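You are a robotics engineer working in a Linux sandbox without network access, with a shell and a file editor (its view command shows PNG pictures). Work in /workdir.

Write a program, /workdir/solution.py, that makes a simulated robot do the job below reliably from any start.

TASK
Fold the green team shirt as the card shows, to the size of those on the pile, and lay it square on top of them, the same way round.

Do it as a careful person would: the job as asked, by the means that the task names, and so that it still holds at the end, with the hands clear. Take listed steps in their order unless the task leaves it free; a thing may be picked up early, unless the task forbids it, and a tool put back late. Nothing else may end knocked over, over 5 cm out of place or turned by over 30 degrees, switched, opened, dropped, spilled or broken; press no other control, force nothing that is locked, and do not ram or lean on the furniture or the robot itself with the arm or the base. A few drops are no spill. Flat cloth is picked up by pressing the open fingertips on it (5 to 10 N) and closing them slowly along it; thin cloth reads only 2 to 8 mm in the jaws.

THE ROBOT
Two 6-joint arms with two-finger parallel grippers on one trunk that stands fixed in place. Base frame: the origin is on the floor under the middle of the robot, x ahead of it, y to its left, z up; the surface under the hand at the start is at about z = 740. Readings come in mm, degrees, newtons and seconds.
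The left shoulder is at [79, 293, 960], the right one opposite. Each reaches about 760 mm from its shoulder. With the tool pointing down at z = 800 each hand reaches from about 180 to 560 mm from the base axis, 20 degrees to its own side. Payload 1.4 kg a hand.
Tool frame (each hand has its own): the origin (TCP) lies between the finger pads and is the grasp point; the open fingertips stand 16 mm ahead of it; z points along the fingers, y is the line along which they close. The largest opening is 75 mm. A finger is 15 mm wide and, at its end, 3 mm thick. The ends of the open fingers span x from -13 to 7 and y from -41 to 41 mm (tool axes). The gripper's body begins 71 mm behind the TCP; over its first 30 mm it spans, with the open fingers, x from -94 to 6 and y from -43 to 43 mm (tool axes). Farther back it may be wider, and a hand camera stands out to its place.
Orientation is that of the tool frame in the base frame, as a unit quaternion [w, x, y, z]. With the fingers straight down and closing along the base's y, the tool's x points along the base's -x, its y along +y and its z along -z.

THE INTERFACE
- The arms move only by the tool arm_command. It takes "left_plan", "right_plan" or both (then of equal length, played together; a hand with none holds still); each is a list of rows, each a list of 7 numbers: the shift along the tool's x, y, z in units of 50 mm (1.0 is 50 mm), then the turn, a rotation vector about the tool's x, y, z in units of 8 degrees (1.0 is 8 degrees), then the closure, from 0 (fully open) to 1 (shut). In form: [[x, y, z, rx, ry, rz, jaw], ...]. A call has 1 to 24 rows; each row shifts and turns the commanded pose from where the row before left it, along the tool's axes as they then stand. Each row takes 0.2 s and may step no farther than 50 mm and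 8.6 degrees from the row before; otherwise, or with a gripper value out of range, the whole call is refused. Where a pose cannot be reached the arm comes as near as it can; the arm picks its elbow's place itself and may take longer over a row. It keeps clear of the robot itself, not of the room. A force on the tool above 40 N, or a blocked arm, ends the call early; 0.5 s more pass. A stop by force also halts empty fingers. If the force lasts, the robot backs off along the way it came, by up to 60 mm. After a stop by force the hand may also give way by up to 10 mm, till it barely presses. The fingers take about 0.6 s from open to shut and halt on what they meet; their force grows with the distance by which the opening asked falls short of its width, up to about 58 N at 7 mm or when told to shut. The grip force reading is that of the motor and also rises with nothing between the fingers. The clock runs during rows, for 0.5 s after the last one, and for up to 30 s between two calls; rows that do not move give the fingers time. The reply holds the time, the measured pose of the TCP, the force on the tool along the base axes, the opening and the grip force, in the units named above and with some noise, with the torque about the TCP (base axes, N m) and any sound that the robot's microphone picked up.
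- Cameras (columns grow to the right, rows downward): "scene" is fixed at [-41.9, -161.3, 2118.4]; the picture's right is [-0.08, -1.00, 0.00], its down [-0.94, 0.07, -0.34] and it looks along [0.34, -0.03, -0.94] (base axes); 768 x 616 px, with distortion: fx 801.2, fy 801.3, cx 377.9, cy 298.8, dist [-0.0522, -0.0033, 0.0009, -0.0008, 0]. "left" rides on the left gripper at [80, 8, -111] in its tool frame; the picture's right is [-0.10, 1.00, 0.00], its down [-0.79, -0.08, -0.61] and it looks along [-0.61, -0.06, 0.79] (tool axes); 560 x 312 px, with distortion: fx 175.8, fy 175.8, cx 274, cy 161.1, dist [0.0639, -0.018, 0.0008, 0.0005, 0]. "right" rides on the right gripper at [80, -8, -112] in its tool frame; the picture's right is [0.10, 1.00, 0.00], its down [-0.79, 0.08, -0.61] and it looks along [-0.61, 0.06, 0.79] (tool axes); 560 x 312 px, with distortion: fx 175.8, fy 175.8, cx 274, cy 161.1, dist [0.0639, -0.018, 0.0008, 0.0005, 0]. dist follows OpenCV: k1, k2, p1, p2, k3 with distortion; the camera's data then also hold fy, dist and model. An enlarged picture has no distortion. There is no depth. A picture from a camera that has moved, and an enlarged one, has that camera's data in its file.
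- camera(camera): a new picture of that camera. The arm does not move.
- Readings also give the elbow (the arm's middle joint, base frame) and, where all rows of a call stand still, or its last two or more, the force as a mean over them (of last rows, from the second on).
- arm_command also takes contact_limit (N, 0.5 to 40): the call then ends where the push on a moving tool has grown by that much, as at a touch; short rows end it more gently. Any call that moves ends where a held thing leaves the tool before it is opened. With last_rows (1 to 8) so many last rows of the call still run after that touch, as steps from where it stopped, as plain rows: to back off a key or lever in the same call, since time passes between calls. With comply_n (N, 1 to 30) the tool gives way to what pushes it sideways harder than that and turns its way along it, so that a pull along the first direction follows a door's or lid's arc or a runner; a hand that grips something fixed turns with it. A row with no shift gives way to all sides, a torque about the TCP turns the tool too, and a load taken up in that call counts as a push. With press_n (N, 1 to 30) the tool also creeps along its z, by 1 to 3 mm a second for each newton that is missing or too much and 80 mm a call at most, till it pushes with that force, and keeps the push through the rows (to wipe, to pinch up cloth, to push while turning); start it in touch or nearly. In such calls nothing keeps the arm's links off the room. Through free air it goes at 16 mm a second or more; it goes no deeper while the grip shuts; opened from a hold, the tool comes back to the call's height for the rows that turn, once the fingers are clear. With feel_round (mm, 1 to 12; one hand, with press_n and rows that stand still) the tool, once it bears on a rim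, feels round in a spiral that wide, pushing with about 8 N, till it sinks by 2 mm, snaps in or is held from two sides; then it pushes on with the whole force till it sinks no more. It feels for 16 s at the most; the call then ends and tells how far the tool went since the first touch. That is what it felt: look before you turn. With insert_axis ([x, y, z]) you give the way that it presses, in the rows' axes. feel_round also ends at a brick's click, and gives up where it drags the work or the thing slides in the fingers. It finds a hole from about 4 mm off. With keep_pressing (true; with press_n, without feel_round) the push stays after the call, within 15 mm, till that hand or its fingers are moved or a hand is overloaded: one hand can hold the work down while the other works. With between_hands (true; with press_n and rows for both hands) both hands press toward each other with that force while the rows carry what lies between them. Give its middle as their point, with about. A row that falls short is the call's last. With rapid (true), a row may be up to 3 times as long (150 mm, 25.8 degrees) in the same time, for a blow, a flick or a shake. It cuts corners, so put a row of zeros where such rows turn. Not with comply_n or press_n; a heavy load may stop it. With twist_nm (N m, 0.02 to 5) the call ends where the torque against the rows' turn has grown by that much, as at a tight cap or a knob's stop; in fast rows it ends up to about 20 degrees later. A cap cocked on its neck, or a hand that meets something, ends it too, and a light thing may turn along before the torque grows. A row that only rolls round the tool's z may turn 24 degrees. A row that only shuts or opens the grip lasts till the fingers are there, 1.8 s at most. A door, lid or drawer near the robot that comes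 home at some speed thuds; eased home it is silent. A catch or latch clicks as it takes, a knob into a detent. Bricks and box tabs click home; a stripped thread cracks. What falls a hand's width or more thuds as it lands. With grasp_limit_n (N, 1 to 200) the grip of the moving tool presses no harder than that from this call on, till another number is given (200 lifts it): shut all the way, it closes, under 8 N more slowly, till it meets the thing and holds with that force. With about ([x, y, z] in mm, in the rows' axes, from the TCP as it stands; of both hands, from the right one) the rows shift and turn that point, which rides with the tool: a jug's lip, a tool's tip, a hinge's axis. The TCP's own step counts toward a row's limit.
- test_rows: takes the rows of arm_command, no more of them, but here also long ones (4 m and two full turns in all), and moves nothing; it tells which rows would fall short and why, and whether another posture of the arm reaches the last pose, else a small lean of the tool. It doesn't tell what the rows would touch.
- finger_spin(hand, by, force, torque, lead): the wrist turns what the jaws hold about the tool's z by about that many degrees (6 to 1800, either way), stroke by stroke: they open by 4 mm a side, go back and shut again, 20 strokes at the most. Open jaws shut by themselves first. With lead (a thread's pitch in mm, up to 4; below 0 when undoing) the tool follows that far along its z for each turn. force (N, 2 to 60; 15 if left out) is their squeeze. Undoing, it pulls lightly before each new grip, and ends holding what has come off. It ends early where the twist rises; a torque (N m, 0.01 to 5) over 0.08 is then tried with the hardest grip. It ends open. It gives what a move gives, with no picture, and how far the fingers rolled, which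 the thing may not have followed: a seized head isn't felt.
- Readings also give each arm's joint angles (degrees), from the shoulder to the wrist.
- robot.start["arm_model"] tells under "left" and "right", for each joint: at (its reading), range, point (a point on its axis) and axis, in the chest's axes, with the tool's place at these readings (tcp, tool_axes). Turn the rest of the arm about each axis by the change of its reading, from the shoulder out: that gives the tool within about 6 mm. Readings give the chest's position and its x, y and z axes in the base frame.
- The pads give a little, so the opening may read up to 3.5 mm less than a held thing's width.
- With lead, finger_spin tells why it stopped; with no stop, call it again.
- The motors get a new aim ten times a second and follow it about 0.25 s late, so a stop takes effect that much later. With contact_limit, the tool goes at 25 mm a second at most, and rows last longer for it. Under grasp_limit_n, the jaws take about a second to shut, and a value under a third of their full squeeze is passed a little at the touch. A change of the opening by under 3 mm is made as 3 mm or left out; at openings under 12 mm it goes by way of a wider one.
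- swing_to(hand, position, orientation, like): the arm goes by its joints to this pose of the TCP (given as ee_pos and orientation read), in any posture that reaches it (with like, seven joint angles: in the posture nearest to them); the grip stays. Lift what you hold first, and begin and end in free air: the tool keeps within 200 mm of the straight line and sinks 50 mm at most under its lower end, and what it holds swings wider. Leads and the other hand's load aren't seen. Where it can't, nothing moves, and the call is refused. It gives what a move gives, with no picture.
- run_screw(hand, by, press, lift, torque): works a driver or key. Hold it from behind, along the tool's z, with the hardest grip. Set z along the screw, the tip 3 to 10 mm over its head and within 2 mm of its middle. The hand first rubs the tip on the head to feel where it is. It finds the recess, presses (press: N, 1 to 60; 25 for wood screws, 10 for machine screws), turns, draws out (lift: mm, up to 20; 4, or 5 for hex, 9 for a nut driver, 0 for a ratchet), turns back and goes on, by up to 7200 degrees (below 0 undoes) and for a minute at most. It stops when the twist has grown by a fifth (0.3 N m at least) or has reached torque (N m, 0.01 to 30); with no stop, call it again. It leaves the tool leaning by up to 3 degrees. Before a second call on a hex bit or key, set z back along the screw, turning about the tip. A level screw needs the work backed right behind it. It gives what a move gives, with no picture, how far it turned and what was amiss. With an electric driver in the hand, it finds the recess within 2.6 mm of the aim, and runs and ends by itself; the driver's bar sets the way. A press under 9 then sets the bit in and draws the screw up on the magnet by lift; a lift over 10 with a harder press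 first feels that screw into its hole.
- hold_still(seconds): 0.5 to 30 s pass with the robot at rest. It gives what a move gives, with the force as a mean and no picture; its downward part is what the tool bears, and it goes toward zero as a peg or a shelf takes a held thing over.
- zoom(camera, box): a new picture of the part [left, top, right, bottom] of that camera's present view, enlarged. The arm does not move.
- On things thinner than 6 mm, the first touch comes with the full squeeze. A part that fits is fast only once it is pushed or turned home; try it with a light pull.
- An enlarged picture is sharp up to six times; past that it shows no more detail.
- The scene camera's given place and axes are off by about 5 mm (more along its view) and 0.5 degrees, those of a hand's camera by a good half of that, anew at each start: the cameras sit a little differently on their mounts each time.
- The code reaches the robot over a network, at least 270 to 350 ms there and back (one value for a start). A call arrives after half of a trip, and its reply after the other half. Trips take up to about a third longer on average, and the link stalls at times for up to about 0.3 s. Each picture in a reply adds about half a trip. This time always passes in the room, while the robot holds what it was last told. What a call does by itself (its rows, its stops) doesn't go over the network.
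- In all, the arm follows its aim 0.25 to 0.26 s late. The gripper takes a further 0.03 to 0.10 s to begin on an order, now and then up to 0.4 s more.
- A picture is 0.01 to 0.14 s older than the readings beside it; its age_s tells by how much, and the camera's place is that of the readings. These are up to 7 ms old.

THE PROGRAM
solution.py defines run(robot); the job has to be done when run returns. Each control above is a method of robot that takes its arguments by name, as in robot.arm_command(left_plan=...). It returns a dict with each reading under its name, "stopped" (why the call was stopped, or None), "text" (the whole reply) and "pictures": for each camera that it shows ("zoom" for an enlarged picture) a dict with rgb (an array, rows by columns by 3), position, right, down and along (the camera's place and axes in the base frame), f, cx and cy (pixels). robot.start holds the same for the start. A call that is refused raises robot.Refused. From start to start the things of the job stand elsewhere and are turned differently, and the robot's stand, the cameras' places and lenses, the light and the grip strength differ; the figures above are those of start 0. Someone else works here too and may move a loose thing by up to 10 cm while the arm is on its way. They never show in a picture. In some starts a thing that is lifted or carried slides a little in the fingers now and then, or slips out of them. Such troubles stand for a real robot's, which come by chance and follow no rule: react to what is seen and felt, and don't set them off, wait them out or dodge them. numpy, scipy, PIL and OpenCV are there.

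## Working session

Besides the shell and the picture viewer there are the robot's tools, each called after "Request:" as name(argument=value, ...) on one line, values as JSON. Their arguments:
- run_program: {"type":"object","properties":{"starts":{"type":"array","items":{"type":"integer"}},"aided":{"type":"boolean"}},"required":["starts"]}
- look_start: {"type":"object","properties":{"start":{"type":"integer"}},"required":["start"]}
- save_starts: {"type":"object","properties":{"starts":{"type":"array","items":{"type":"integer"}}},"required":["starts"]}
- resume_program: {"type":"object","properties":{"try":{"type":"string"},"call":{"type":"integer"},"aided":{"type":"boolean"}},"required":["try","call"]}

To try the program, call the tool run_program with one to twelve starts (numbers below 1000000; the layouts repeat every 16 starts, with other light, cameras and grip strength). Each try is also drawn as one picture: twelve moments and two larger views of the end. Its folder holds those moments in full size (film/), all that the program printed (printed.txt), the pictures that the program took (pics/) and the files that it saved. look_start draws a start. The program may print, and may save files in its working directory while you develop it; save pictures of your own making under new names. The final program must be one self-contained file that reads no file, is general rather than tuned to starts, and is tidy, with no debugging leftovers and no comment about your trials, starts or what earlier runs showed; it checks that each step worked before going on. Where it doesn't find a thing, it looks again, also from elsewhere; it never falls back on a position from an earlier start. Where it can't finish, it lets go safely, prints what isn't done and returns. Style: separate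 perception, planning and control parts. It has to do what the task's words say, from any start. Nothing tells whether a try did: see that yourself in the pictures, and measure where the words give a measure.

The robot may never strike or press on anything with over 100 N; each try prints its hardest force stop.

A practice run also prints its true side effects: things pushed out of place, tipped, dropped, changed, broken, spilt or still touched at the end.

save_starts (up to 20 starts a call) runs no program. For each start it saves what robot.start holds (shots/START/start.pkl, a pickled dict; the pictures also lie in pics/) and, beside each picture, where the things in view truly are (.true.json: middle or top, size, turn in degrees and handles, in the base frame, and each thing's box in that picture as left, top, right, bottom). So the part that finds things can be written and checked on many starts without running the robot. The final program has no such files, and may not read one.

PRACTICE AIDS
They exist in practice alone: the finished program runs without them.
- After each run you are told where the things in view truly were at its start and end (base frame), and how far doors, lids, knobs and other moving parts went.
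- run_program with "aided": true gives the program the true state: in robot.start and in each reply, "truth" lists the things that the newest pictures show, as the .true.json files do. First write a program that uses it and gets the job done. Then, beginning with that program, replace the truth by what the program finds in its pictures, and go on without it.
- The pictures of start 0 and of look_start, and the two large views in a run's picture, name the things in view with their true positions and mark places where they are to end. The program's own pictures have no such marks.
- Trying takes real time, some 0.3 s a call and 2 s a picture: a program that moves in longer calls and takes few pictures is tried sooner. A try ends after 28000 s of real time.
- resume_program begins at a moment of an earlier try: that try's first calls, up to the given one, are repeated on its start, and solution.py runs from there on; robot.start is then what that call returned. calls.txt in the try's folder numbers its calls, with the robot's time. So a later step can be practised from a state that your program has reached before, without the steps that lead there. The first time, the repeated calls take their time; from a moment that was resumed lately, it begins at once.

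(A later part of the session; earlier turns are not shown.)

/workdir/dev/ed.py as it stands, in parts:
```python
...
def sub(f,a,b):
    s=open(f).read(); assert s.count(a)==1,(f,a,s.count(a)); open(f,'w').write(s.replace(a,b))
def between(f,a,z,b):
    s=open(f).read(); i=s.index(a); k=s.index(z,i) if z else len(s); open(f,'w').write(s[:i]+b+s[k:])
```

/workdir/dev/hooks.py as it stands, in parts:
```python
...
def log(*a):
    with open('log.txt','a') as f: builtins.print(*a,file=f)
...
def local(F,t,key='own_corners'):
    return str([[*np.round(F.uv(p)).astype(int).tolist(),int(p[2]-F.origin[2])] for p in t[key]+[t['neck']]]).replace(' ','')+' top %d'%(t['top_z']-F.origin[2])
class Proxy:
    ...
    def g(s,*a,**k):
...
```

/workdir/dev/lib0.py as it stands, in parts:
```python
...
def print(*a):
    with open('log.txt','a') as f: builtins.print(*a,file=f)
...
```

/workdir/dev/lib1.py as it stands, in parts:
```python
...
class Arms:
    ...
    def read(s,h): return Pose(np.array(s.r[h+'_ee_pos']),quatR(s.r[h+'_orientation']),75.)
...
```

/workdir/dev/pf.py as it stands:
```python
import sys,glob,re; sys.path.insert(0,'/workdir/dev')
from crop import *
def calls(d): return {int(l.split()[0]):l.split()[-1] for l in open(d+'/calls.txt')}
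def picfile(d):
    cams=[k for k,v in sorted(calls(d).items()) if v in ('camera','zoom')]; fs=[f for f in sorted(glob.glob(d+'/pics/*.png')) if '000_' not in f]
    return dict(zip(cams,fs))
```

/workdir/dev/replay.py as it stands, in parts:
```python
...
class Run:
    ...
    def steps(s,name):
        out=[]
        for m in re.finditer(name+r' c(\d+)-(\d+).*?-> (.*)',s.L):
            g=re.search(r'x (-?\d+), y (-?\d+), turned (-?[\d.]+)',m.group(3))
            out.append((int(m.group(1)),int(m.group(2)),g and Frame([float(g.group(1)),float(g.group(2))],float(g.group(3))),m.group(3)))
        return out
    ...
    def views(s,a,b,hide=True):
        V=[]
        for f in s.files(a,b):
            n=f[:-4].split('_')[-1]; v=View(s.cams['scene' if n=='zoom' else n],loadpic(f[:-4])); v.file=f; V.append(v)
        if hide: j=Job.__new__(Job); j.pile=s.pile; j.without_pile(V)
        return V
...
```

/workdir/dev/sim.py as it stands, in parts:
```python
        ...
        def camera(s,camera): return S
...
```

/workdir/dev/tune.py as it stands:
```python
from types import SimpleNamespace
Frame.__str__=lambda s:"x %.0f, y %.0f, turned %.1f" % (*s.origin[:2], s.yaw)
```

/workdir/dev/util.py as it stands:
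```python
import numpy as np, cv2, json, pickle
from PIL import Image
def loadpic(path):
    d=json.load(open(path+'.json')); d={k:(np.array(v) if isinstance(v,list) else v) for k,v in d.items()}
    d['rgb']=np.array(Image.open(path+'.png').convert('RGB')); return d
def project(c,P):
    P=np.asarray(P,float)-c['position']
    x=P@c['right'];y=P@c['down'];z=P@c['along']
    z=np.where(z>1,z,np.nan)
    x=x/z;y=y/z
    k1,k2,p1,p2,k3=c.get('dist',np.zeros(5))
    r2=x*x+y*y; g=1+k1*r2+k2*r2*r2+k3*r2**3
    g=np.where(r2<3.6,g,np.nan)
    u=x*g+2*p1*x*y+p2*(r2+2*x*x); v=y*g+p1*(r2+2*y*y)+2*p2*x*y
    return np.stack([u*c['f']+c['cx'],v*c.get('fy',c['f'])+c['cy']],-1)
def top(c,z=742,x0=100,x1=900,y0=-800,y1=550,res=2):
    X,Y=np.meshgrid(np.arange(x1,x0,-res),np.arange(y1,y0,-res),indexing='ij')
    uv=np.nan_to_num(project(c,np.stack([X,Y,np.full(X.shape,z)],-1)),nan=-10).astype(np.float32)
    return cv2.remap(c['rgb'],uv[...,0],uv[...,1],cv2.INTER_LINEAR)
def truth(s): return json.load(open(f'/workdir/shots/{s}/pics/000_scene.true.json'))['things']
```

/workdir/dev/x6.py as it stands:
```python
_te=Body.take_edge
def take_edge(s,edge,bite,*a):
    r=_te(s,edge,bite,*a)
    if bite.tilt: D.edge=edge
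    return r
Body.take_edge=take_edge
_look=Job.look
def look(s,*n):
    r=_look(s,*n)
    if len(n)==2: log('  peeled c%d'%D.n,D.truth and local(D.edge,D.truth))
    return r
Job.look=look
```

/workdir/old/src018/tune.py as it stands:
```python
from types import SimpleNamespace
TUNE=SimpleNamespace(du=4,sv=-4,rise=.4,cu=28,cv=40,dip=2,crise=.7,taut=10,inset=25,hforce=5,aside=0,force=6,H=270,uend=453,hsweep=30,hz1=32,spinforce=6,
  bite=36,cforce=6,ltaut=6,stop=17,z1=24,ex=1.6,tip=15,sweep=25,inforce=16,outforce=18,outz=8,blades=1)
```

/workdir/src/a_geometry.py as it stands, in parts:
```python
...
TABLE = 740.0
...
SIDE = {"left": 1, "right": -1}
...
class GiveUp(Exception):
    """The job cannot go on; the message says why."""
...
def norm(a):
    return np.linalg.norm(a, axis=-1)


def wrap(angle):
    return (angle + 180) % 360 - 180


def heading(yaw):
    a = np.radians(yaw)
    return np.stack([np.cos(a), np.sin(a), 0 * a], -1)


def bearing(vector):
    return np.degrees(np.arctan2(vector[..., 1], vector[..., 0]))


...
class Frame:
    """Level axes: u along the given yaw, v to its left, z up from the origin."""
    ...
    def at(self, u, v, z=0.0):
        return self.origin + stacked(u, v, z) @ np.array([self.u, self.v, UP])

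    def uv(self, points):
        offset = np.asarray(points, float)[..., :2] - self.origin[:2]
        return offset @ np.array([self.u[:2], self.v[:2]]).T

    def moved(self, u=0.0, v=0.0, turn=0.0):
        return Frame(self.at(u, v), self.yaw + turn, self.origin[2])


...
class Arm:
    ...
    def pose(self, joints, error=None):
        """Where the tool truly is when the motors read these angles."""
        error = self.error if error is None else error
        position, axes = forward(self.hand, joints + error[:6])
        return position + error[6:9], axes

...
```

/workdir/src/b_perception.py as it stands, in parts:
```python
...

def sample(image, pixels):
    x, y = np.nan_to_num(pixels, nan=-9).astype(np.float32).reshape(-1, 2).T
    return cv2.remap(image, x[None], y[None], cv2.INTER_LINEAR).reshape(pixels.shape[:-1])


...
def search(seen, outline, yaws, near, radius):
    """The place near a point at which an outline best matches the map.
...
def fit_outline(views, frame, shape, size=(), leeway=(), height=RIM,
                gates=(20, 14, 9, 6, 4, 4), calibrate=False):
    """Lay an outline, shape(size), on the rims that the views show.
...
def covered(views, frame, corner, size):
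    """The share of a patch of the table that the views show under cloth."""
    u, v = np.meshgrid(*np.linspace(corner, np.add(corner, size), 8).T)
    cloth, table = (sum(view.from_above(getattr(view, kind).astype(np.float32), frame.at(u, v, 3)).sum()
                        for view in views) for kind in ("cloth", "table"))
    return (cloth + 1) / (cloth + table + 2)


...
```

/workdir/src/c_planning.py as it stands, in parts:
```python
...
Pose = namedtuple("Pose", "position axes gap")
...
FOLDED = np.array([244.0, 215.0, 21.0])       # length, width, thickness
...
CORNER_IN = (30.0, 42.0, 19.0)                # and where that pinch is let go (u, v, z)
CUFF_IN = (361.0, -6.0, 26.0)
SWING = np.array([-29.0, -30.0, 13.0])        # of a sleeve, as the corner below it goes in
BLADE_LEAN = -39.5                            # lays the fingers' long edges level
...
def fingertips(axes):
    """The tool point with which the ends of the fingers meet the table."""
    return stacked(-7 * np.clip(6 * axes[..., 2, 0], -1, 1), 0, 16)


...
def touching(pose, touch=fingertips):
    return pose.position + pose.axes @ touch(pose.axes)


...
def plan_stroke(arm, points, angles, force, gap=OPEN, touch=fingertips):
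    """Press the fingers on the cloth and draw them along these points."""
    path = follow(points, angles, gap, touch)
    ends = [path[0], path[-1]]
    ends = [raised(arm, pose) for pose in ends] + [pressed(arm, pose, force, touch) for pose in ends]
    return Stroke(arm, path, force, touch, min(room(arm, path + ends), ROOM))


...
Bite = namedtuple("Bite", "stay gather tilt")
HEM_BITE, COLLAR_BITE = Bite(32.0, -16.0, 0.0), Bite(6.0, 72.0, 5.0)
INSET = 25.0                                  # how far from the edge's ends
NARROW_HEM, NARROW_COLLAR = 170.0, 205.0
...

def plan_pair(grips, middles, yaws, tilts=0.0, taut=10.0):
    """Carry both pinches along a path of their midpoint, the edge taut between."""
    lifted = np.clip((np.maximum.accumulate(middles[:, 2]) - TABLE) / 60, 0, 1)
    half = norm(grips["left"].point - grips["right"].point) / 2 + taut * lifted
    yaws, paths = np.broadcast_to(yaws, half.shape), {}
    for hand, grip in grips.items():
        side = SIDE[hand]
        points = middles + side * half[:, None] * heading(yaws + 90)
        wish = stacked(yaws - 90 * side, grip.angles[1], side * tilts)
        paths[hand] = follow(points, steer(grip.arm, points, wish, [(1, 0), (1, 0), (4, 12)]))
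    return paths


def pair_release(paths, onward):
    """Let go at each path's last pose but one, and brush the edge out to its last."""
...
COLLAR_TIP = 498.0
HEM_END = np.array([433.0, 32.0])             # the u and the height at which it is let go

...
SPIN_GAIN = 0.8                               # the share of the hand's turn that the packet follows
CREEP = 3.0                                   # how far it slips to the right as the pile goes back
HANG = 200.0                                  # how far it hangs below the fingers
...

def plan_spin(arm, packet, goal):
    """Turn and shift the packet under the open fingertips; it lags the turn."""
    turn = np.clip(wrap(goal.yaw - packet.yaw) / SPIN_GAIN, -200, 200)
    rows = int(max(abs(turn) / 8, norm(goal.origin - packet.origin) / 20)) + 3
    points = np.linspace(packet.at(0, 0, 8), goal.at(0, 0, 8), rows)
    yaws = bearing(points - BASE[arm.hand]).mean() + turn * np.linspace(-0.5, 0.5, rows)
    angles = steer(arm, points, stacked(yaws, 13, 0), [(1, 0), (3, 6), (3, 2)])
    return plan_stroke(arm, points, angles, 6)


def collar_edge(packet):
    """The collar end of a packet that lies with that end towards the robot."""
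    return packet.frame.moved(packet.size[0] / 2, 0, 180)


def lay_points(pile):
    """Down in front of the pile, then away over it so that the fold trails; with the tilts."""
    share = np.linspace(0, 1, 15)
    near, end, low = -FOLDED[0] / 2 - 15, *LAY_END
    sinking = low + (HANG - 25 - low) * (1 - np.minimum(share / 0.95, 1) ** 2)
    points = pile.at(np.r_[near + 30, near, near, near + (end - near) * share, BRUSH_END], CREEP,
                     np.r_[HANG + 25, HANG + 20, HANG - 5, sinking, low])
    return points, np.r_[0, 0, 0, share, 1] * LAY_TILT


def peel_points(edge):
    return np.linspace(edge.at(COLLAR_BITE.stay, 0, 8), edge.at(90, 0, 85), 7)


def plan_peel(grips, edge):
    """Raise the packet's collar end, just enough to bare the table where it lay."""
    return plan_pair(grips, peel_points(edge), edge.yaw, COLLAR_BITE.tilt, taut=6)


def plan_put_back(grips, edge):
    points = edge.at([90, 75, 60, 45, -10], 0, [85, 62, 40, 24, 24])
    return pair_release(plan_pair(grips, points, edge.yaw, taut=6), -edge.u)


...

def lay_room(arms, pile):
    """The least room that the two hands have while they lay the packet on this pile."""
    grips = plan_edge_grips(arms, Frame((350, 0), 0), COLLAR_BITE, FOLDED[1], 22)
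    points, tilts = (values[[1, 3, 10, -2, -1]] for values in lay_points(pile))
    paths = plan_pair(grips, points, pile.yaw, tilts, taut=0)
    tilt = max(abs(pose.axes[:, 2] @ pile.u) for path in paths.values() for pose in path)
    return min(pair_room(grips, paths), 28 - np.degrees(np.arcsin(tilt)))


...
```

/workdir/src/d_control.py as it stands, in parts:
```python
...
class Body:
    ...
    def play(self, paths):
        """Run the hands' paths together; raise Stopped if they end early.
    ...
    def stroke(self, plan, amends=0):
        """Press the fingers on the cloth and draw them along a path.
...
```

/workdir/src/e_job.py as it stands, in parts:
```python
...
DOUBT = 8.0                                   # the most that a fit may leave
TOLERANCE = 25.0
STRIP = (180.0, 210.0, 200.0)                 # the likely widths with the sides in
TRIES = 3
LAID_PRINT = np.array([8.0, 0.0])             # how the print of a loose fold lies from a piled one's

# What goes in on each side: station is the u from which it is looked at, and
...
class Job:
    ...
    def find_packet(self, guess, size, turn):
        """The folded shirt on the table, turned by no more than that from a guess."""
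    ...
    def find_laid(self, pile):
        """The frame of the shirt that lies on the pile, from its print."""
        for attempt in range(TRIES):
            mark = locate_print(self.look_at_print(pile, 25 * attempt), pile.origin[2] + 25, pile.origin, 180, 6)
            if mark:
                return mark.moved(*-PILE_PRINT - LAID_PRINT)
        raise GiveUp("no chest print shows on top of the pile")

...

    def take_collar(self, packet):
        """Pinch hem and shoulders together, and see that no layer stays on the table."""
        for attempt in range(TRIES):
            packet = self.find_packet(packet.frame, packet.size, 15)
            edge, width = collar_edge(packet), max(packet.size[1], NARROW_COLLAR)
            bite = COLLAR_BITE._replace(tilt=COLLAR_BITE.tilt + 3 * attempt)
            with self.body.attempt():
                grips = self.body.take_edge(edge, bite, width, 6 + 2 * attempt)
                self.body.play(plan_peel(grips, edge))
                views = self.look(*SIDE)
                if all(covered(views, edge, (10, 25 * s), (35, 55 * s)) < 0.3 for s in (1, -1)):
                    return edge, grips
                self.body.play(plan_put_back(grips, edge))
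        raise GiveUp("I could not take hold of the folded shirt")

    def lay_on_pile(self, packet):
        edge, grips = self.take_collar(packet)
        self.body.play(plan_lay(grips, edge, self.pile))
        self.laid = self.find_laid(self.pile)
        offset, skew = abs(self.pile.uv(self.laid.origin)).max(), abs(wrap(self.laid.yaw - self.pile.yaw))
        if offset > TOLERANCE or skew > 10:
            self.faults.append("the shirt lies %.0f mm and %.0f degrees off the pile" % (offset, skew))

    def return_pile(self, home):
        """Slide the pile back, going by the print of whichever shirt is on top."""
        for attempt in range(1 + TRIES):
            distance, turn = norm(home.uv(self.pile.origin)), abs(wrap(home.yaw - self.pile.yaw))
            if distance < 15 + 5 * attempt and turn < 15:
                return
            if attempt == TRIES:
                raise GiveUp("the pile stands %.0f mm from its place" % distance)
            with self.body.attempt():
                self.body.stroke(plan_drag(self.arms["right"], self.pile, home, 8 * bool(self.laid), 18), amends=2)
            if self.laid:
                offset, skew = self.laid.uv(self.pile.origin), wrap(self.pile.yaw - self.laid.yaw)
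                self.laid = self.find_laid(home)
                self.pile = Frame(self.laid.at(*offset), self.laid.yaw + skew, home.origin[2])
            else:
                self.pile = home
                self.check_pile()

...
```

View /tmp/a.png

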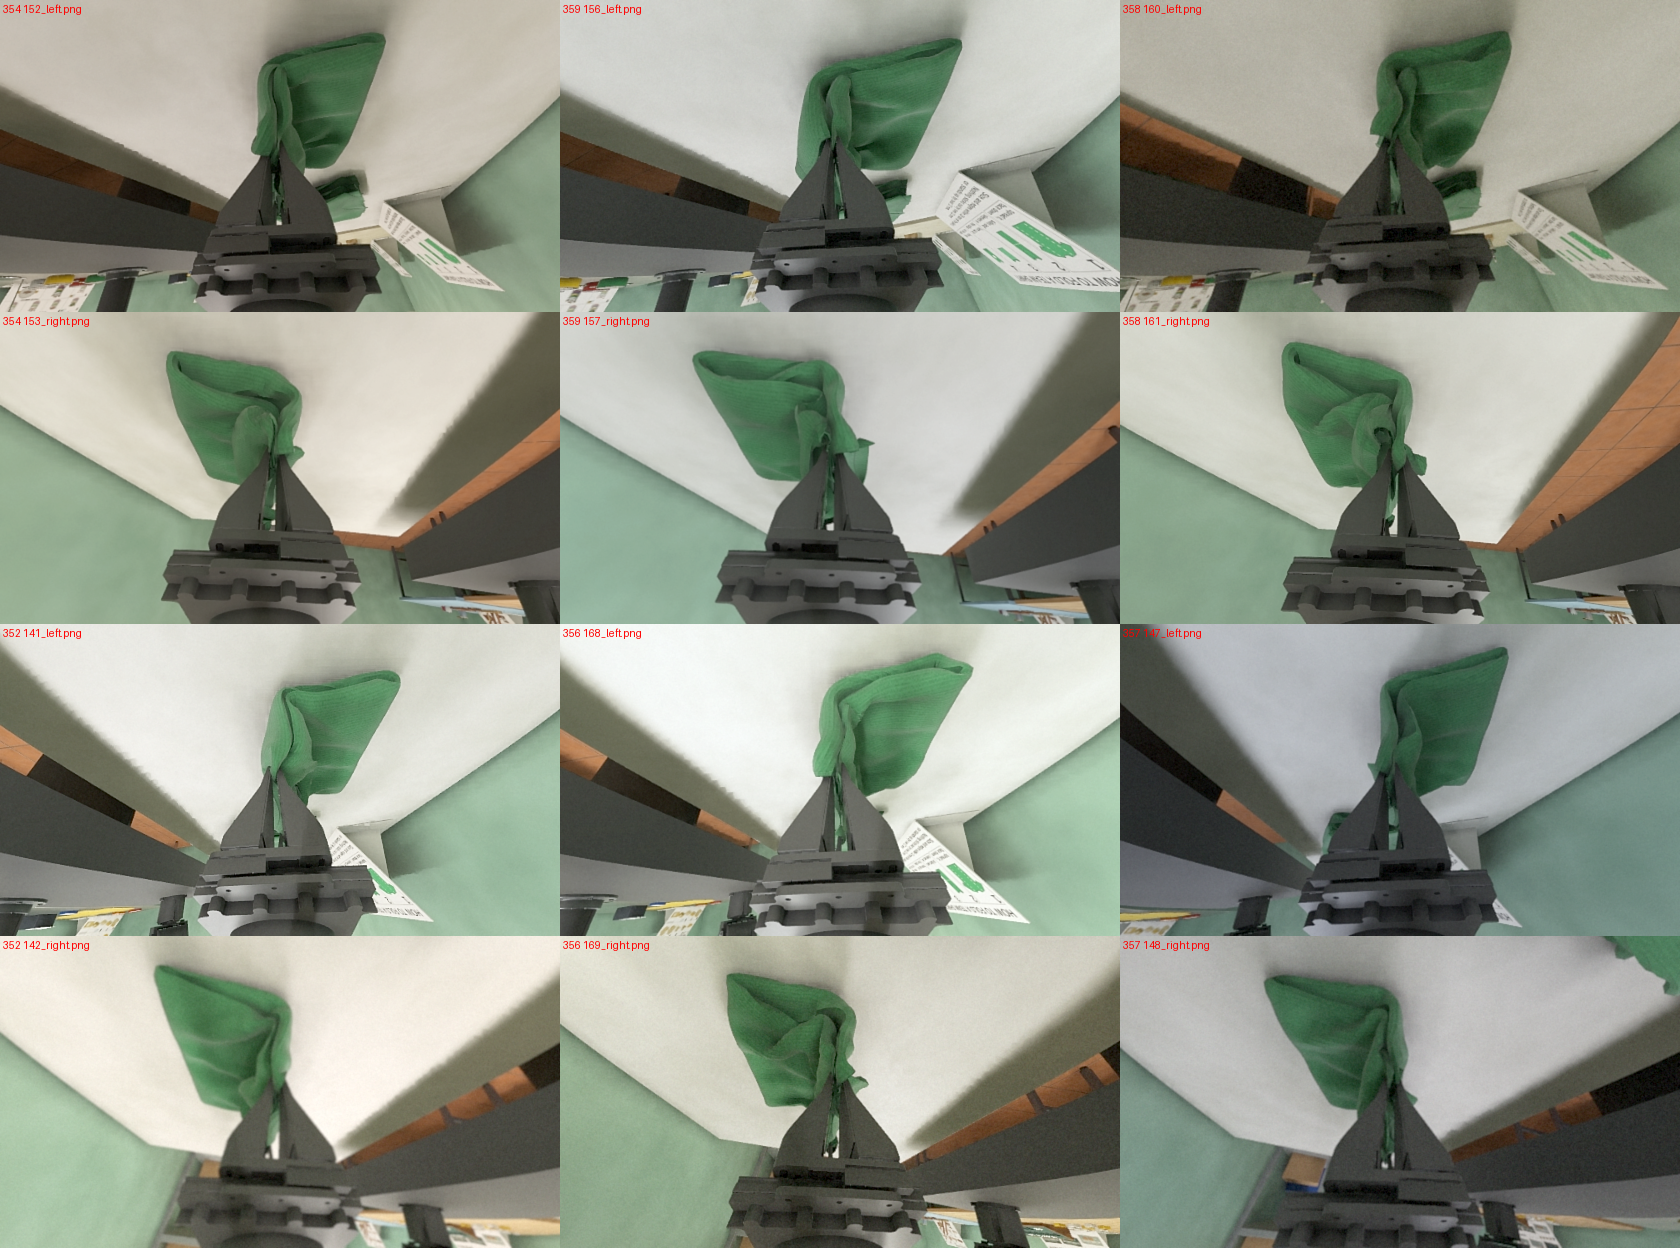

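```bash
cd /workdir; grep -h -A1 "^find_laid" runs/025_start338/log.txt runs/024_start32[0-3]/log.txt| cut -c1-300 | head; grep -h VARIANT runs/024_start*/log.txt runs/025_start*/log.txt; cat > dev/tail.py <<'E'
import sys; sys.path.insert(0,'/workdir/dev')
from replay import *
def tail_outline(size):
    v=size[0]/2
    return np.array([(-70,v),(-8,v),(0,v-8),(0,8-v),(-8,-v),(-70,-v)],float)
ims=[]; rows=[]
for d in sorted(glob.glob('/workdir/runs/02[456]_start*')):
    R=Run(d); m=list(re.finditer(r'peeled c(\d+)',R.L))
    if not m: continue
    c=int(m[-1].group(1)); V=R.views(c-2,c)
    pk=[s for s in R.steps('find_packet') if s[1]<c][-1]; size=[float(x) for x in re.search(r'size \[\s*([\d.]+)\s+([\d.]+)',pk[3]).groups()]
    edge=pk[2].moved(size[0]/2,0,180)
    tips=[touching(Pose(*v.camera.arm.pose(v.stance),0)) for v in V]
    H=Frame((tips[0]+tips[1])/2,bearing(tips[0]-tips[1])-90)
    fit=fit_outline(V,H.moved(110),tail_outline,[size[1]],[12],TABLE+13,gates=(35,25,18,12,8,6,5))
    L=R.L[m[-1].end():]; g=re.search(r'print at \[\s*(\S+)\s+(\S+)\s*\] (\S+) true (\S+)',L)
    if not g: continue
    cs=np.array(eval(g.group(4)))[:4]; near=cs[np.argsort(cs[:,0])[:2]]; near=near[np.argsort(-near[:,1])]
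    sk=np.degrees(np.arctan2(near[1,0]-near[0,0],near[0,1]-near[1,1]))
    var=re.search(r'VARIANT (.*)',R.L).group(1)
    print(d[-3:],'hands',edge.uv(H.origin),round(wrap(H.yaw-edge.yaw),1),'tail',H.uv(fit.frame.origin),'%5.1f'%wrap(fit.frame.yaw-H.yaw),'w',fit.size,'| print',*g.groups()[:3],'fold',near[:,:2].mean(0),'%.1f'%sk,var[:40])
    rows.append([int(d[-3:]),*H.uv(fit.frame.origin),wrap(fit.frame.yaw-H.yaw),*map(float,g.groups()[:3]),*near[:,:2].mean(0),sk])
np.save('/tmp/tail.npy',rows)
E
python dev/tail.py
```

```text
find_laid c135-139 cpu 0.1 -> x 398, y -198, turned 1.0 z 828
    print at [-3.3 -0.1] -6.0 true [[-98,117,7],[-118,-93,17],[105,-92,5],[125,83,3],[108,-5,20]] top 39 [[115,27,19],[102,-36,14],[22,-9,9],[13,-33,10],[108,-5,20]] top 39 {2: (406, -204, 792, 7), 1: (412, -210, 771, 8), 0: (416, -206, 750, 6)}
--
find_laid c145-151 cpu 0.1 -> x 413, y -499, turned 15.4 z 822
    print at [ -24.6 -300.4] 8.5 true [[-96,119,10],[-119,-91,18],[103,-94,4],[126,84,2],[108,-4,18]] top 36 [[115,27,19],[102,-36,12],[21,-7,8],[13,-31,10],[108,-4,18]] top 36 {2: (415, -511, 792, 23), 1: (422, -522, 771, 24), 0: (425, -514, 750, 21)}
--
find_laid c137-141 cpu 0.1 -> x 393, y -166, turned -12.3 z 825
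    print at [10.2  6.5] 2.2 true [[-107,-97,28],[115,-99,5],[101,136,-9],[-119,106,18],[126,15,-6]] top 36 [[92,104,3],[80,-35,5],[36,19,23],[65,27,9],[126,15,-6]] top 36 {2: (387, -169, 792, -13), 1: (387, -185, 771, -12), 0: (394, -179, 750, -15)}
--
find_laid c147-152 cpu 0.1 -> x 344, y -317, turned -10.2 z 825
VARIANT (36, 361, -18, -10, 2)
VARIANT (32, 361, -10, -10, 1)
VARIANT (36, 361, -10, -10, 2)
VARIANT (40, 361, -18, -10, 1)
VARIANT ('B', 3, 0, 58, 14, 16)
VARIANT (36, 372, -18, -10, 2)
VARIANT ('B', 6, 0, 58, 14, 16)
VARIANT (36, 361, -22, -18, 1)
VARIANT ('B', 9, 0, 58, 14, 16)
VARIANT (32, 352, -22, -14, 2)
VARIANT ('B', 5, 6, 66, 10, 16)
VARIANT ('B', 7, 6, 50, 18, 16)
VARIANT (42, -6, 433, 72, 60, 14, 122)
VARIANT (42, -6, 423, 72, 60, 14, 122)
VARIANT (46, -2, 433, 66, 66, 14, 122)
VARIANT (42, -2, 423, 78, 54, 14, 122)
VARIANT (46, -6, 433, 72, 60, 18, 122)
VARIANT (42, -6, 433, 72, 60, 11, 105)
VARIANT (38, -2, 423, 66, 66, 14, 122)
VARIANT (46, 2, 443, 72, 60, 11, 122)
VARIANT (42, -6, 433, 72, 60, 14, 105)
VARIANT (42, -2, 413, 78, 54, 18, 122)
VARIANT (46, -2, 423, 72, 60, 11, 105)
VARIANT (42, -6, 433, 66, 66, 14, 135)
325 hands [91.3  0. ] -0.7 tail [116.8   7.4]   3.5 w [210.2] | print -12.2 5.6 4.4 fold [-94.5   3.5] 0.8 ('B', 3, 0, 58, 14, 16)
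327 hands [88.7  3.5] 0.8 tail [121.7   1. ]   1.3 w [205.1] | print -4. -20.1 -3.1 fold [-96.5  -2.5] -1.4 ('B', 6, 0, 58, 14, 16)
329 hands [88.7  1.5] 0.6 tail [124.8  -2.4]  -1.6 w [211.7] | print 0.8 1.1 -2.9 fold [-89.   6.] -1.1 ('B', 9, 0, 58, 14, 16)
332 hands [90.2  2.2] -0.4 tail [114.9  -1. ]   0.0 w [207.3] | print 8. 4.9 -1.0 fold [-82.    5.5] -7.3 ('B', 5, 6, 66, 10, 16)
334 hands [90.1  1.1] 0.3 tail [133.9  -0.5]   0.7 w [210.9] | print -19.8 -1.7 5.8 fold [-114.   -7.] 5.0 ('B', 7, 6, 50, 18, 16)
336 hands [90.8 -0.3] 0.7 tail [108.3   0.5]  -1.1 w [226.8] | print 25.4 9.8 -7.9 fold [-68.5  25.5] -8.4 (42, -6, 433, 72, 60, 14, 122)
337 hands [89.4  1.3] 0.5 tail [120.2  -5.2]  -0.8 w [225.2] | print 8. -6.5 3.9 fold [-103.   -9.] -0.5 (42, -6, 423, 72, 60, 14, 122)
338 hands [87.9  1.5] 0.8 tail [124.4   2.9]   1.4 w [213.6] | print -3.3 -0.1 -6.0 fold [-108.   12.] -5.4 (46, -2, 433, 66, 66, 14, 122)
339 hands [91.9 -0.9] -0.2 tail [109.8   3.2]   2.4 w [212.7] | print 22.5 1.3 -7.1 fold [-83.5  19.5] -5.3 (42, -2, 423, 78, 54, 14, 122)
340 hands [91.1  0.1] 0.7 tail [123.    9.5]   3.4 w [217.9] | print -2.1 -2.8 -1.7 fold [-99.  10.] -4.2 (46, -6, 433, 72, 60, 18, 122)
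341 hands [90.   0.3] 1.4 tail [115.7   3.5]   1.7 w [210.5] | print 10.4 0.5 3.9 fold [-82.5  -2.5] 4.2 (42, -6, 433, 72, 60, 11, 105)
342 hands [88.   2.9] 1.5 tail [119.2  -5.1]  -2.0 w [216.2] | print 7.5 -6.4 3.6 fold [-96.5  -8.5] 1.3 (38, -2, 423, 66, 66, 14, 122)
343 hands [89.3  1.2] 0.6 tail [111.5  -2.6]  -2.0 w [213.7] | print 36.3 -7.5 2.9 fold [-90.5  -3. ] 1.3 (46, 2, 443, 72, 60, 11, 122)
344 hands [90.7  0.4] -0.1 tail [115.4  -2.5]  -1.8 w [222.9] | print 4.8 -3. -0.9 fold [-98.   4.] -3.6 (42, -6, 433, 72, 60, 14, 105)
345 hands [89.7  2.4] 0.8 tail [121.1  -0.1]  -0.1 w [220.9] | print 3.1 -1.7 -1.4 fold [-99.5   3. ] 0.3 (42, -2, 413, 78, 54, 18, 122)
346 hands [89.8 -0. ] 0.3 tail [118.9  -6.1]  -1.2 w [230.6] | print -0.7 -1.2 0.6 fold [-105.     3.5] -1.0 (46, -2, 423, 72, 60, 11, 105)
347 hands [89.5  0.7] -0.3 tail [117.3   5.9]   4.5 w [216.8] | print 4.5 5.8 -4.0 fold [-91.5   4. ] -11.5 (42, -6, 433, 66, 66, 14, 135)
352 hands [89.2  0.7] -0.0 tail [132.1  -7.2]  -2.4 w [220.3] | print -7.7 11.9 3.7 fold [-112.5   -2.5] -2.3 (42, -5, 420, 60, 68, 18, 130, 22, 4, 'b
353 hands [90.   0.3] 1.6 tail [143.1  -7.5]   0.7 w [222.9] | print -5.9 -9.9 6.7 fold [-64.5   9. ] 9.9 (42, -5, 420, 56, 72, 18, 130, 18, 6, 'b
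354 hands [88.1  3.5] -0.4 tail [115.5   6.2]  -0.1 w [205.5] | print -7.2 2.3 -8.1 fold [-112.5   23.5] -8.1 (42, -5, 420, 64, 64, 18, 130, 22, 4, 'f
355 hands [89.1  2.1] 0.7 tail [131.5  -1.5]   3.0 w [230.2] | print 11.5 -1.3 -9.8 fold [-88.   15.5] 3.8 (42, -5, 412, 60, 68, 22, 130, 18, 6, 'f
356 hands [89.3 -0.3] 0.2 tail [129.9   1.5]  -1.2 w [212.] | print -1.1 -0.2 -4.9 fold [-108.   14.] -5.4 (42, -5, 420, 60, 68, 22, 130, 22, 8, 'b
357 hands [89.8 -0.6] 0.9 tail [127.    7.2]   4.0 w [219.5] | print -8.2 11. -0.6 fold [-113.     7.5] -2.7 (42, -5, 428, 56, 72, 18, 130, 26, 3, 'f
358 hands [89.3  3.3] -0.3 tail [126.4 -10. ]  -5.1 w [201.6] | print -1.9 2.8 -1.9 fold [-106.5   17. ] -1.9 (42, -5, 412, 64, 64, 22, 130, 22, 4, 'b
359 hands [89.1 -1.1] -0.4 tail [137.8   4.3]   2.8 w [196.6] | print 0.2 -14.3 9.1 fold [-111.   -17.5] 6.5 (42, -5, 420, 52, 76, 22, 130, 22, 6, 'b
360 hands [90.2  2.2] 0.9 tail [127.2   4.3]   2.7 w [220.3] | print -2.9 4.5 -2.4 fold [-112.   14.] -4.6 (42, -5, 412, 56, 72, 18, 130, 22, 5, 'f
361 hands [88.1  1.9] 0.3 tail [134.    2.3]  -0.1 w [217.8] | print -0. -3.2 -1.2 fold [-108.    10.5] 2.1 (42, -5, 420, 60, 68, 26, 130, 18, 3, 'b
362 hands [88.7 -0.4] -0.4 tail [123.1  -0.6]   1.1 w [230.] | print -10.4 4.2 -2.0 fold [-112.5   13. ] -3.3 (42, -5, 420, 60, 68, 18, 130, 18, 8, 'f
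363 hands [88.8 -0.3] 0.0 tail [124.9  10.1]   2.5 w [200.] | print 1.1 -1.5 -2.9 fold [-110.5   15.5] -5.6 (42, -5, 420, 56, 72, 22, 130, 26, 5, 'b
```

```bash
cd /workdir; for k in 352 354 356 357 358 359 360 361 362 363; do echo -n "$k "; grep -B2 "TR held" runs/026_start$k/log.txt | head -2 | sed 's/.*err=//' | tr '\n' ' '; grep -B2 "peeled" runs/026_start$k/log.txt | head -2 | sed 's/.*op=//' | tr '\n' ' '; echo; done; cat dev/ed.py; cat dev/sim.py; cat dev/build.sh; cat dev/tab.py
```

```text
352 [-7.6 -4.2  3.1] F=[6.0, -8.9, 1.5] op=4.7 [-2.   4.3  1. ] F=[3.9, 1.1, 1.0] op=6.8 4.9 6.8 
354 [-5.6 -6.   0.7] F=[0.7, -3.0, 1.2] op=7.3 [-8.5  2.4 -0.1] F=[-2.5, -0.4, 1.4] op=6.9 7.3 6.9 
356 [-5.4 -2.8 -0.8] F=[0.8, -3.0, 1.0] op=6.8 [-6.   5.3 -1.4] F=[-2.0, 2.1, 1.3] op=7.7 6.8 7.7 
357 [-8.  -5.9  1.8] F=[-2.0, -0.3, 1.3] op=6.5 [-7.4  3.7  0.9] F=[-1.5, 1.8, 0.7] op=6.6 6.5 6.7 
358 [-4.9 -6.1  1.5] F=[-0.1, -1.3, 0.3] op=6.2 [-5.4  4.2  0.2] F=[-2.0, 0.2, -0.4] op=6.8 6.2 6.8 
359 [-5.4 -3.6 -0.8] F=[-0.4, -1.9, 3.1] op=4.0 [-4.6  2.  -0.4] F=[-0.7, 1.3, 1.6] op=6.8 4.0 6.8 
360 [-6.1 -6.3  4. ] F=[-3.1, 1.8, -0.2] op=5.8 [-6.4  2.7 -2.2] F=[-2.8, 0.6, 2.0] op=7.0 5.8 7.0 
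361 [-6.2 -5.7  3.3] F=[-3.4, 1.8, 0.5] op=7.0 [-8.4  3.2 -1.1] F=[-1.4, 0.8, 0.4] op=6.7 7.0 6.8 
362 [-5.7 -6.1  3.9] F=[-0.9, -1.9, 1.7] op=7.3 [-7.5  1.4 -1.9] F=[-2.6, 1.0, 0.9] op=5.0 7.3 5.0 
363 [-6.6 -7.8  1.6] F=[-4.2, 4.8, 0.4] op=7.0 [-7.6  1.7 -0.3] F=[-1.5, 0.9, 1.0] op=7.0 7.2 7.2 
A,B,P,C,J=['/workdir/src/'+n for n in ('a_geometry.py','b_perception.py','c_planning.py','d_control.py','e_job.py')]; T='/workdir/dev/tune.py'
def sub(f,a,b):
    s=open(f).read(); assert s.count(a)==1,(f,a,s.count(a)); open(f,'w').write(s.replace(a,b))
def between(f,a,z,b):
    s=open(f).read(); i=s.index(a); k=s.index(z,i) if z else len(s); open(f,'w').write(s[:i]+b+s[k:])
"""Kinematic dry run: renders flat outlines for the cameras, checks rows."""
import sys,os,pickle,json,numpy as np,cv2
sys.path.insert(0,'/workdir/dev')
from scipy.spatial.transform import Rotation
from util import truth
os.makedirs('/tmp/dry',exist_ok=True); os.chdir('/tmp/dry')
def dry(k):
    os.environ['START']=str(k); G={}; exec(open('/workdir/solution.py').read(),G); Frame=G['Frame']; T=truth(k%16)
    S=pickle.load(open(f'/workdir/shots/{k%16}/start.pkl','rb')); t=max(T[1:],key=lambda x:x['centre'][2]); pile=Frame(t['centre'],t['yaw']+90,802); shirt=G['true_frame'](T[0])
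    class R:
        class Refused(Exception): pass
        start=S; st=dict(S,stopped=None,text='')
        def arm_command(s,**k):
            for h in ('left','right'):
                if h+'_plan' not in k: continue
                rows=k[h+'_plan']; assert 1<=len(rows)<=24; q=s.st[h+'_orientation']; A=Rotation.from_quat([*q[1:],q[0]]); p=np.array(s.st[h+'_ee_pos'])
                for r in rows:
                    assert np.linalg.norm(r[:3])<=1 and np.linalg.norm(r[3:6])<=1.07 and 0<=r[6]<=1
                    p=p+A.apply(np.array(r[:3])*50); A=A*Rotation.from_rotvec(np.radians(r[3:6])*8)
                    m=G['Arm'](h).margin(p,A.as_matrix())
                    if m<0: G['log']('   !!margin',h,p.round(),round(m))
                q=A.as_quat(); s.st=dict(s.st); s.st[h+'_ee_pos']=p; s.st[h+'_orientation']=[q[3],*q[:3]]; s.st[h+'_opening']=max(3,75*(1-r[6]))
            return s.st
        def test_rows(s,**k): return {'text':'every row is in reach'}
        def camera(s,camera): return S
        def zoom(s,**k): return S
    Job=G['Job']; Fit=G['Fit']
    def find_pile(s,v): s.pile=s.pile or pile; return True
    Job.find_pile=find_pile
    G['search']=lambda seen,o,yaws,near,radius:((shirt if radius>400 else Frame(near,np.mean(yaws))),1.)
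    G['fit_outline']=lambda v,f,shape,size=(),*a,**k:Fit(f,np.array(size,float),1.)
    cnt=[0]
    def cov(v,f,c,s):
        cnt[0]+=1; return [1,1,0,1,0,0][(cnt[0]-1)%6] if cnt[0]<=13 else 0
    G['covered']=cov; G['bare_area']=lambda *a,**k:0; G['locate_print']=lambda v,h,near,*a,**k:Frame(Frame(near,G['D'].yaw).at(-17,1),G['D'].yaw,830)
    lp=Job.look_at_print
    def look_at_print(s,p,h): G['D'].yaw=p.yaw; return lp(s,p,h)
    Job.look_at_print=look_at_print
    G['log']('==== start',k); G['run'](R())
if os.path.exists('log.txt'): os.remove('log.txt')
for k in sys.argv[1:]: dry(int(k))
#!/bin/bash
cd /workdir; cat src/[a-e]_*.py dev/tune.py dev/hooks.py "$@" > solution.py; python -c "import ast;ast.parse(open('solution.py').read())"
import sys,re,glob
for d in sorted(glob.glob(f'/workdir/runs/{sys.argv[1]}_*'),key=lambda d:int(d.split('start')[1])):
    L=open(d+'/log.txt').read(); g=lambda p,i=0:(re.findall(p,L) or ['-'])[i]
    print(d.split('start')[1],g('VARIANT (.*)'),'strip',g(r'find_strip.*size (\[.*?\])'),'packet',g(r'find_packet.*size (\[.*?\])',-1),'held',g(r'held print (.*)')[:40].replace('array',''),'strokes',len(re.findall('drag x',L)))
    print('   hem',g(r'snap hem free c\d+ own (.*?) corners'))
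    for i in (0,-1): print('   pile',g(r'print at (.*?) \{',i) if i==0 else g(r'print at .*? (true .*?) \{',i))
```

```bash
cd /workdir; cp -r src old/src026; cat > /tmp/e1.py <<'E'
exec(open('/workdir/dev/ed.py').read())
sub(P,"CUFF_IN = (361.0, -6.0, 26.0)","CUFF_IN = (361.0, -5.0, 26.0)")
sub(P,"Bite(6.0, 72.0, 5.0)","Bite(6.0, 64.0, 5.0)")
sub(P,"np.array([433.0, 32.0]) ","np.array([428.0, 32.0]) ")
sub(B,'''def sample(image''','''def fold_outline(size):
    """The fold end of the packet, about the middle of the fold; size is its width."""
    v = size[0] / 2
    return np.array([(60, -v), (8, -v), (0, 8 - v), (0, v - 8), (8, v), (60, v)], float)


def sample(image''')
sub(P,'''def plan_pair(grips, middles, yaws, tilts=0.0, taut=10.0):
    """Carry both pinches along a path of their midpoint, the edge taut between."""''','''def plan_pair(grips, middles, yaws, tilts=0.0, taut=10.0, lead=0.0):
    """Carry both pinches along a path of their midpoint, the edge taut between.

    lead is a shift of the left hand; the right one makes the opposite shift.
    """''')
sub(P,"points = middles + side * half[:, None] * heading(yaws + 90)","points = middles + side * (half[:, None] * heading(yaws + 90) + lead)")
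between(P,"CREEP = 3.0","def plan_spin",'''CREEP = 2.0                                   # how far it slips to the right as the pile goes back
HANG = 200.0                                  # how far it hangs below the fingers
LAY_END = np.array([65.0, 22.0])              # where on the pile they let go, and how high
BRUSH_END = 130.0                             # how far they then brush the collar end out
LAY_TILT = 16.0
TRAIL_END = np.array([135.0, 80.0])           # where they stop to look at the trailing fold
TRAIL = 135.0                                 # how far behind them it should then lie

# How the packet hangs from the pinches: how much longer than it should, by how
# much more at the left hand, and how far the hands are to the left of its middle.
Hang = namedtuple("Hang", "longer skew aside")
EVEN = Hang(0.0, 0.0, 0.0)


''')
between(P,"def lay_points","def peel_points",'''def lay_points(pile, hang=EVEN):
    """Down in front of the pile, then away over it so that the fold trails.

    Returns the hands' midpoints, their tilts and the left hand's leads.
    """
    share = np.linspace(0, 1, 15)
    near, end, low = -FOLDED[0] / 2 - 15, *LAY_END
    sinking = low + (HANG - 25 - low) * (1 - np.minimum(share / 0.95, 1) ** 2)
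    points = pile.at(np.r_[near + 30, near, near, near + (end - near) * share, BRUSH_END], CREEP + hang.aside,
                     np.r_[HANG + 25, HANG + 20, HANG - 5, sinking, low])
    pull = points - pile.at(near, CREEP + hang.aside, low)
    pull = pull / norm(pull)[:, None] * (np.arange(len(pull)) < len(pull) - 1)[:, None]
    return points + hang.longer * pull, np.r_[0, 0, 0, share, 1] * LAY_TILT, hang.skew * pull


''')
between(P,"def plan_put_back","def lay_room",'''def plan_put_back(grips, edge, rows):
    """Lay the collar end down again, from so many rows up the peel, and brush it out."""
    points = np.r_[peel_points(edge)[rows:1:-1], edge.at([30, -35], 0, 22)]
    return pair_release(plan_pair(grips, points, edge.yaw, taut=6), -edge.u)


def plan_trail(grips, edge):
    """Let the peeled packet hang, then trail its fold on the table as it will on the pile."""
    share = np.linspace(0, 1, 10)
    top, (end, low) = edge.at(0, 0, HANG + 15), TRAIL_END
    sinking = edge.at(end * share, 0, low + (HANG - 20 - low) * (1 - share ** 2))
    points = np.r_[np.linspace(peel_points(edge)[-1], top, 9), [top], sinking]
    return plan_pair(grips, points, edge.yaw, taut=6)


def measure_hang(fold, tips):
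    """How the packet hangs, from the frame of its trailing fold and the two fingertips."""
    left, right = (fold.uv(tips[hand]) for hand in SIDE)
    length, aside = (left + right) / 2
    return Hang(*np.clip([length - TRAIL, (left - right)[0] / 2, aside], -30, 30))


def plan_lay(grips, edge, pile, hang):
    """Lift the trailing packet off the table, carry it over and lay it on the pile."""
    lay, tilts, leads = lay_points(pile, hang)
    top = edge.at(100, 0, lay[0, 2] - TABLE)
    lift = np.linspace(edge.at(TRAIL_END[0], 0, TRAIL_END[1]), top, 9)
    share = (1 - np.cos(np.linspace(0, np.pi, 14)[1:-1])) / 2
    carry = top + share[:, None] * (lay[0] - top)
    share = np.r_[np.zeros(len(lift)), share]
    yaws = edge.yaw + wrap(pile.yaw - edge.yaw) * np.r_[share, np.ones(len(lay))]
    paths = plan_pair(grips, np.r_[lift, carry, lay], yaws, np.r_[0 * share, tilts], taut=6,
                      lead=np.r_[share[:, None] * leads[0], leads])
    return pair_release(paths, pile.u)


def plan_smoothing(arms, pile):
    """Brush the middle of the laid shirt towards its collar, the fingers laid flat."""
    points = pile.at(np.linspace(15, 140, 8), 0, LAY_END[1] + 1)
    plans = [plan_stroke(arm, points, [(pile.yaw + yaw, BLADE_LEAN, 0)] * len(points), 0.3, 0.0, blades)
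             for arm in arms.values() for yaw in (-90, 90, -80, 100, 80)]
    return max(plans, key=lambda plan: plan.room)


''')
sub(P,"points, tilts = (values[[1, 3, 10, -2, -1]]","points, tilts, _ = (values[[1, 3, 10, -2, -1]]")
between(J,"    def take_collar","    def return_pile",'''    def take_collar(self, packet):
        """Pinch hem and shoulders together, and see that no layer stays behind."""
        for attempt in range(TRIES):
            packet = self.find_packet(packet.frame, packet.size, 15)
            edge, width = collar_edge(packet), max(packet.size[1], NARROW_COLLAR)
            bite = Bite(*np.add(COLLAR_BITE, attempt * np.array([0, 5, 1.5])))
            with self.body.attempt():
                grips = self.body.take_edge(edge, bite, width, 6 + 2 * attempt)
                if attempt < TRIES - 1 and min(map(self.body.opening, SIDE)) < ALL_LAYERS:
                    self.body.play(plan_put_back(grips, edge, 0))
                    continue
                self.body.play(plan_peel(grips, edge))
                views = self.look(*SIDE)
                if all(covered(views, edge, (10, 25 * s), (35, 55 * s)) < 0.3 for s in (1, -1)):
                    return edge, grips, width
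                self.body.play(plan_put_back(grips, edge, 6))
        raise GiveUp("I could not take hold of the folded shirt")

    def see_hang(self, edge, grips, width):
        """Trail the held packet on the table, where it shows how it hangs from the fingers."""
        self.body.play(plan_trail(grips, edge))
        fold = fit_outline(self.look(*SIDE), edge.moved(TRAIL_END[0] - TRAIL), fold_outline, [width], [12],
                           TABLE + 13, gates=(35, 25, 18, 12, 8, 6, 5))
        if fold.doubt > DOUBT:
            return EVEN
        return measure_hang(fold.frame, {hand: touching(self.body.pose(hand)) for hand in SIDE})

    def lay_on_pile(self, packet):
        edge, grips, width = self.take_collar(packet)
        hang = self.see_hang(edge, grips, width)
        self.body.play(plan_lay(grips, edge, self.pile, hang))
        with self.body.attempt():
            self.body.stroke(plan_smoothing(self.arms, self.pile))
        self.laid = self.find_laid(self.pile)
        offset, skew = abs(self.pile.uv(self.laid.origin)).max(), abs(wrap(self.laid.yaw - self.pile.yaw))
        if offset > TOLERANCE or skew > 10:
            self.faults.append("the shirt lies %.0f mm and %.0f degrees off the pile" % (offset, skew))

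''')
sub(J,"TRIES = 3\n","TRIES = 3\nALL_LAYERS = 4.5                              # the least opening with hem and shoulders in the jaws\n")
E
python /tmp/e1.py; cat > dev/x8.py <<'E'
_mh=measure_hang
def measure_hang(fold,tips):
    h=_mh(fold,tips); log('  HANG c%d'%D.n,np.array(h),'true',D.truth and local(fold,D.truth,'corners')); return h._replace(longer=0.)
E
dev/build.sh dev/x6.py dev/x8.py; timeout 550 python dev/sim.py 0 1 2 4 5 7 9 11; grep -E '!!|room=-|Error|====|HANG' /tmp/dry/log.txt | cut -c1-160 | head -50
```

```text
Not done: I could not take hold of the folded shirt
Not done: I could not take hold of the folded shirt
Not done: I could not take hold of the folded shirt
Not done: I could not take hold of the folded shirt
Not done: I could not take hold of the folded shirt
Not done: I could not take hold of the folded shirt
Not done: I could not take hold of the folded shirt
Not done: I could not take hold of the folded shirt
==== start 0
==== start 1
==== start 2
==== start 4
==== start 5
==== start 7
==== start 9
==== start 11
```

```bash
cd /workdir; sed -i 's/max(3,75/max(6,75/' dev/sim.py; timeout 550 python dev/sim.py 0 1 2 4 5 7 9 11; grep -E '!!|room=-|Error|====|HANG' /tmp/dry/log.txt | cut -c1-160 | head -50; grep -B3 -A4 HANG /tmp/dry/log.txt | cut -c1-140 | head -9
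```

```text
The shirt lies folded on the pile.
The shirt lies folded on the pile.
The shirt lies folded on the pile.
The shirt lies folded on the pile.
The shirt lies folded on the pile.
The shirt lies folded on the pile.
The shirt lies folded on the pile.
The shirt lies folded on the pile.
==== start 0
  HANG c134 [-0.  0. -0.] true None
==== start 1
  HANG c136 [0. 0. 0.] true None
==== start 2
  HANG c144 [-0. -0.  0.] true None
==== start 4
  HANG c144 [0. 0. 0.] true None
==== start 5
  HANG c141 [-0. -0.  0.] true None
==== start 7
  HANG c141 [-0.  0. -0.] true None
==== start 9
  HANG c136 [ 0. -0. -0.] true None
==== start 11
  HANG c144 [-0. -0. -0.] true None
  c132 t=0.0 rt=2 left n=20 room=16 at=[447. 216. 837.] [-94.  19.  -0.] err=[-0.  0.  0.] F=[-0.1, 0.7, -0.4] op=6
  c132 t=0.0 rt=2 right n=20 room=22 at=[435.  42. 837.] [86. 19. -0.] err=[-0. -0. -0.] F=[-0.7, -0.1, -0.1] op=6
  peeled c134 None
  HANG c134 [-0.  0. -0.] true None
  c136 t=0.0 rt=2 left n=48 room=8 at=[472. -94. 890.] [-103.   19.   20.] err=[0. 0. 0.] F=[-0.1, 0.7, -0.4] op=30.0
  c136 t=0.0 rt=2 right n=48 room=9 at=[ 434. -264.  891.] [ 77.  19. -16.] err=[-0.  0. -0.] F=[-0.7, -0.1, -0.1] op=30.0
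  c137 t=0.0 rt=2 right n=24 room=13 at=[ 377. -112.  913.] [-93. -40.   0.] err=[-0. -0. -0.] F=[-0.7, -0.1, -0.1] op=6
  c137 t=0.0 rt=2 left n=24 room=20 at=[300. 480. 980.] [20. 10.  0.] err=[-0. -0.  0.] F=[-0.1, 0.7, -0.4] op=75.0
--
```

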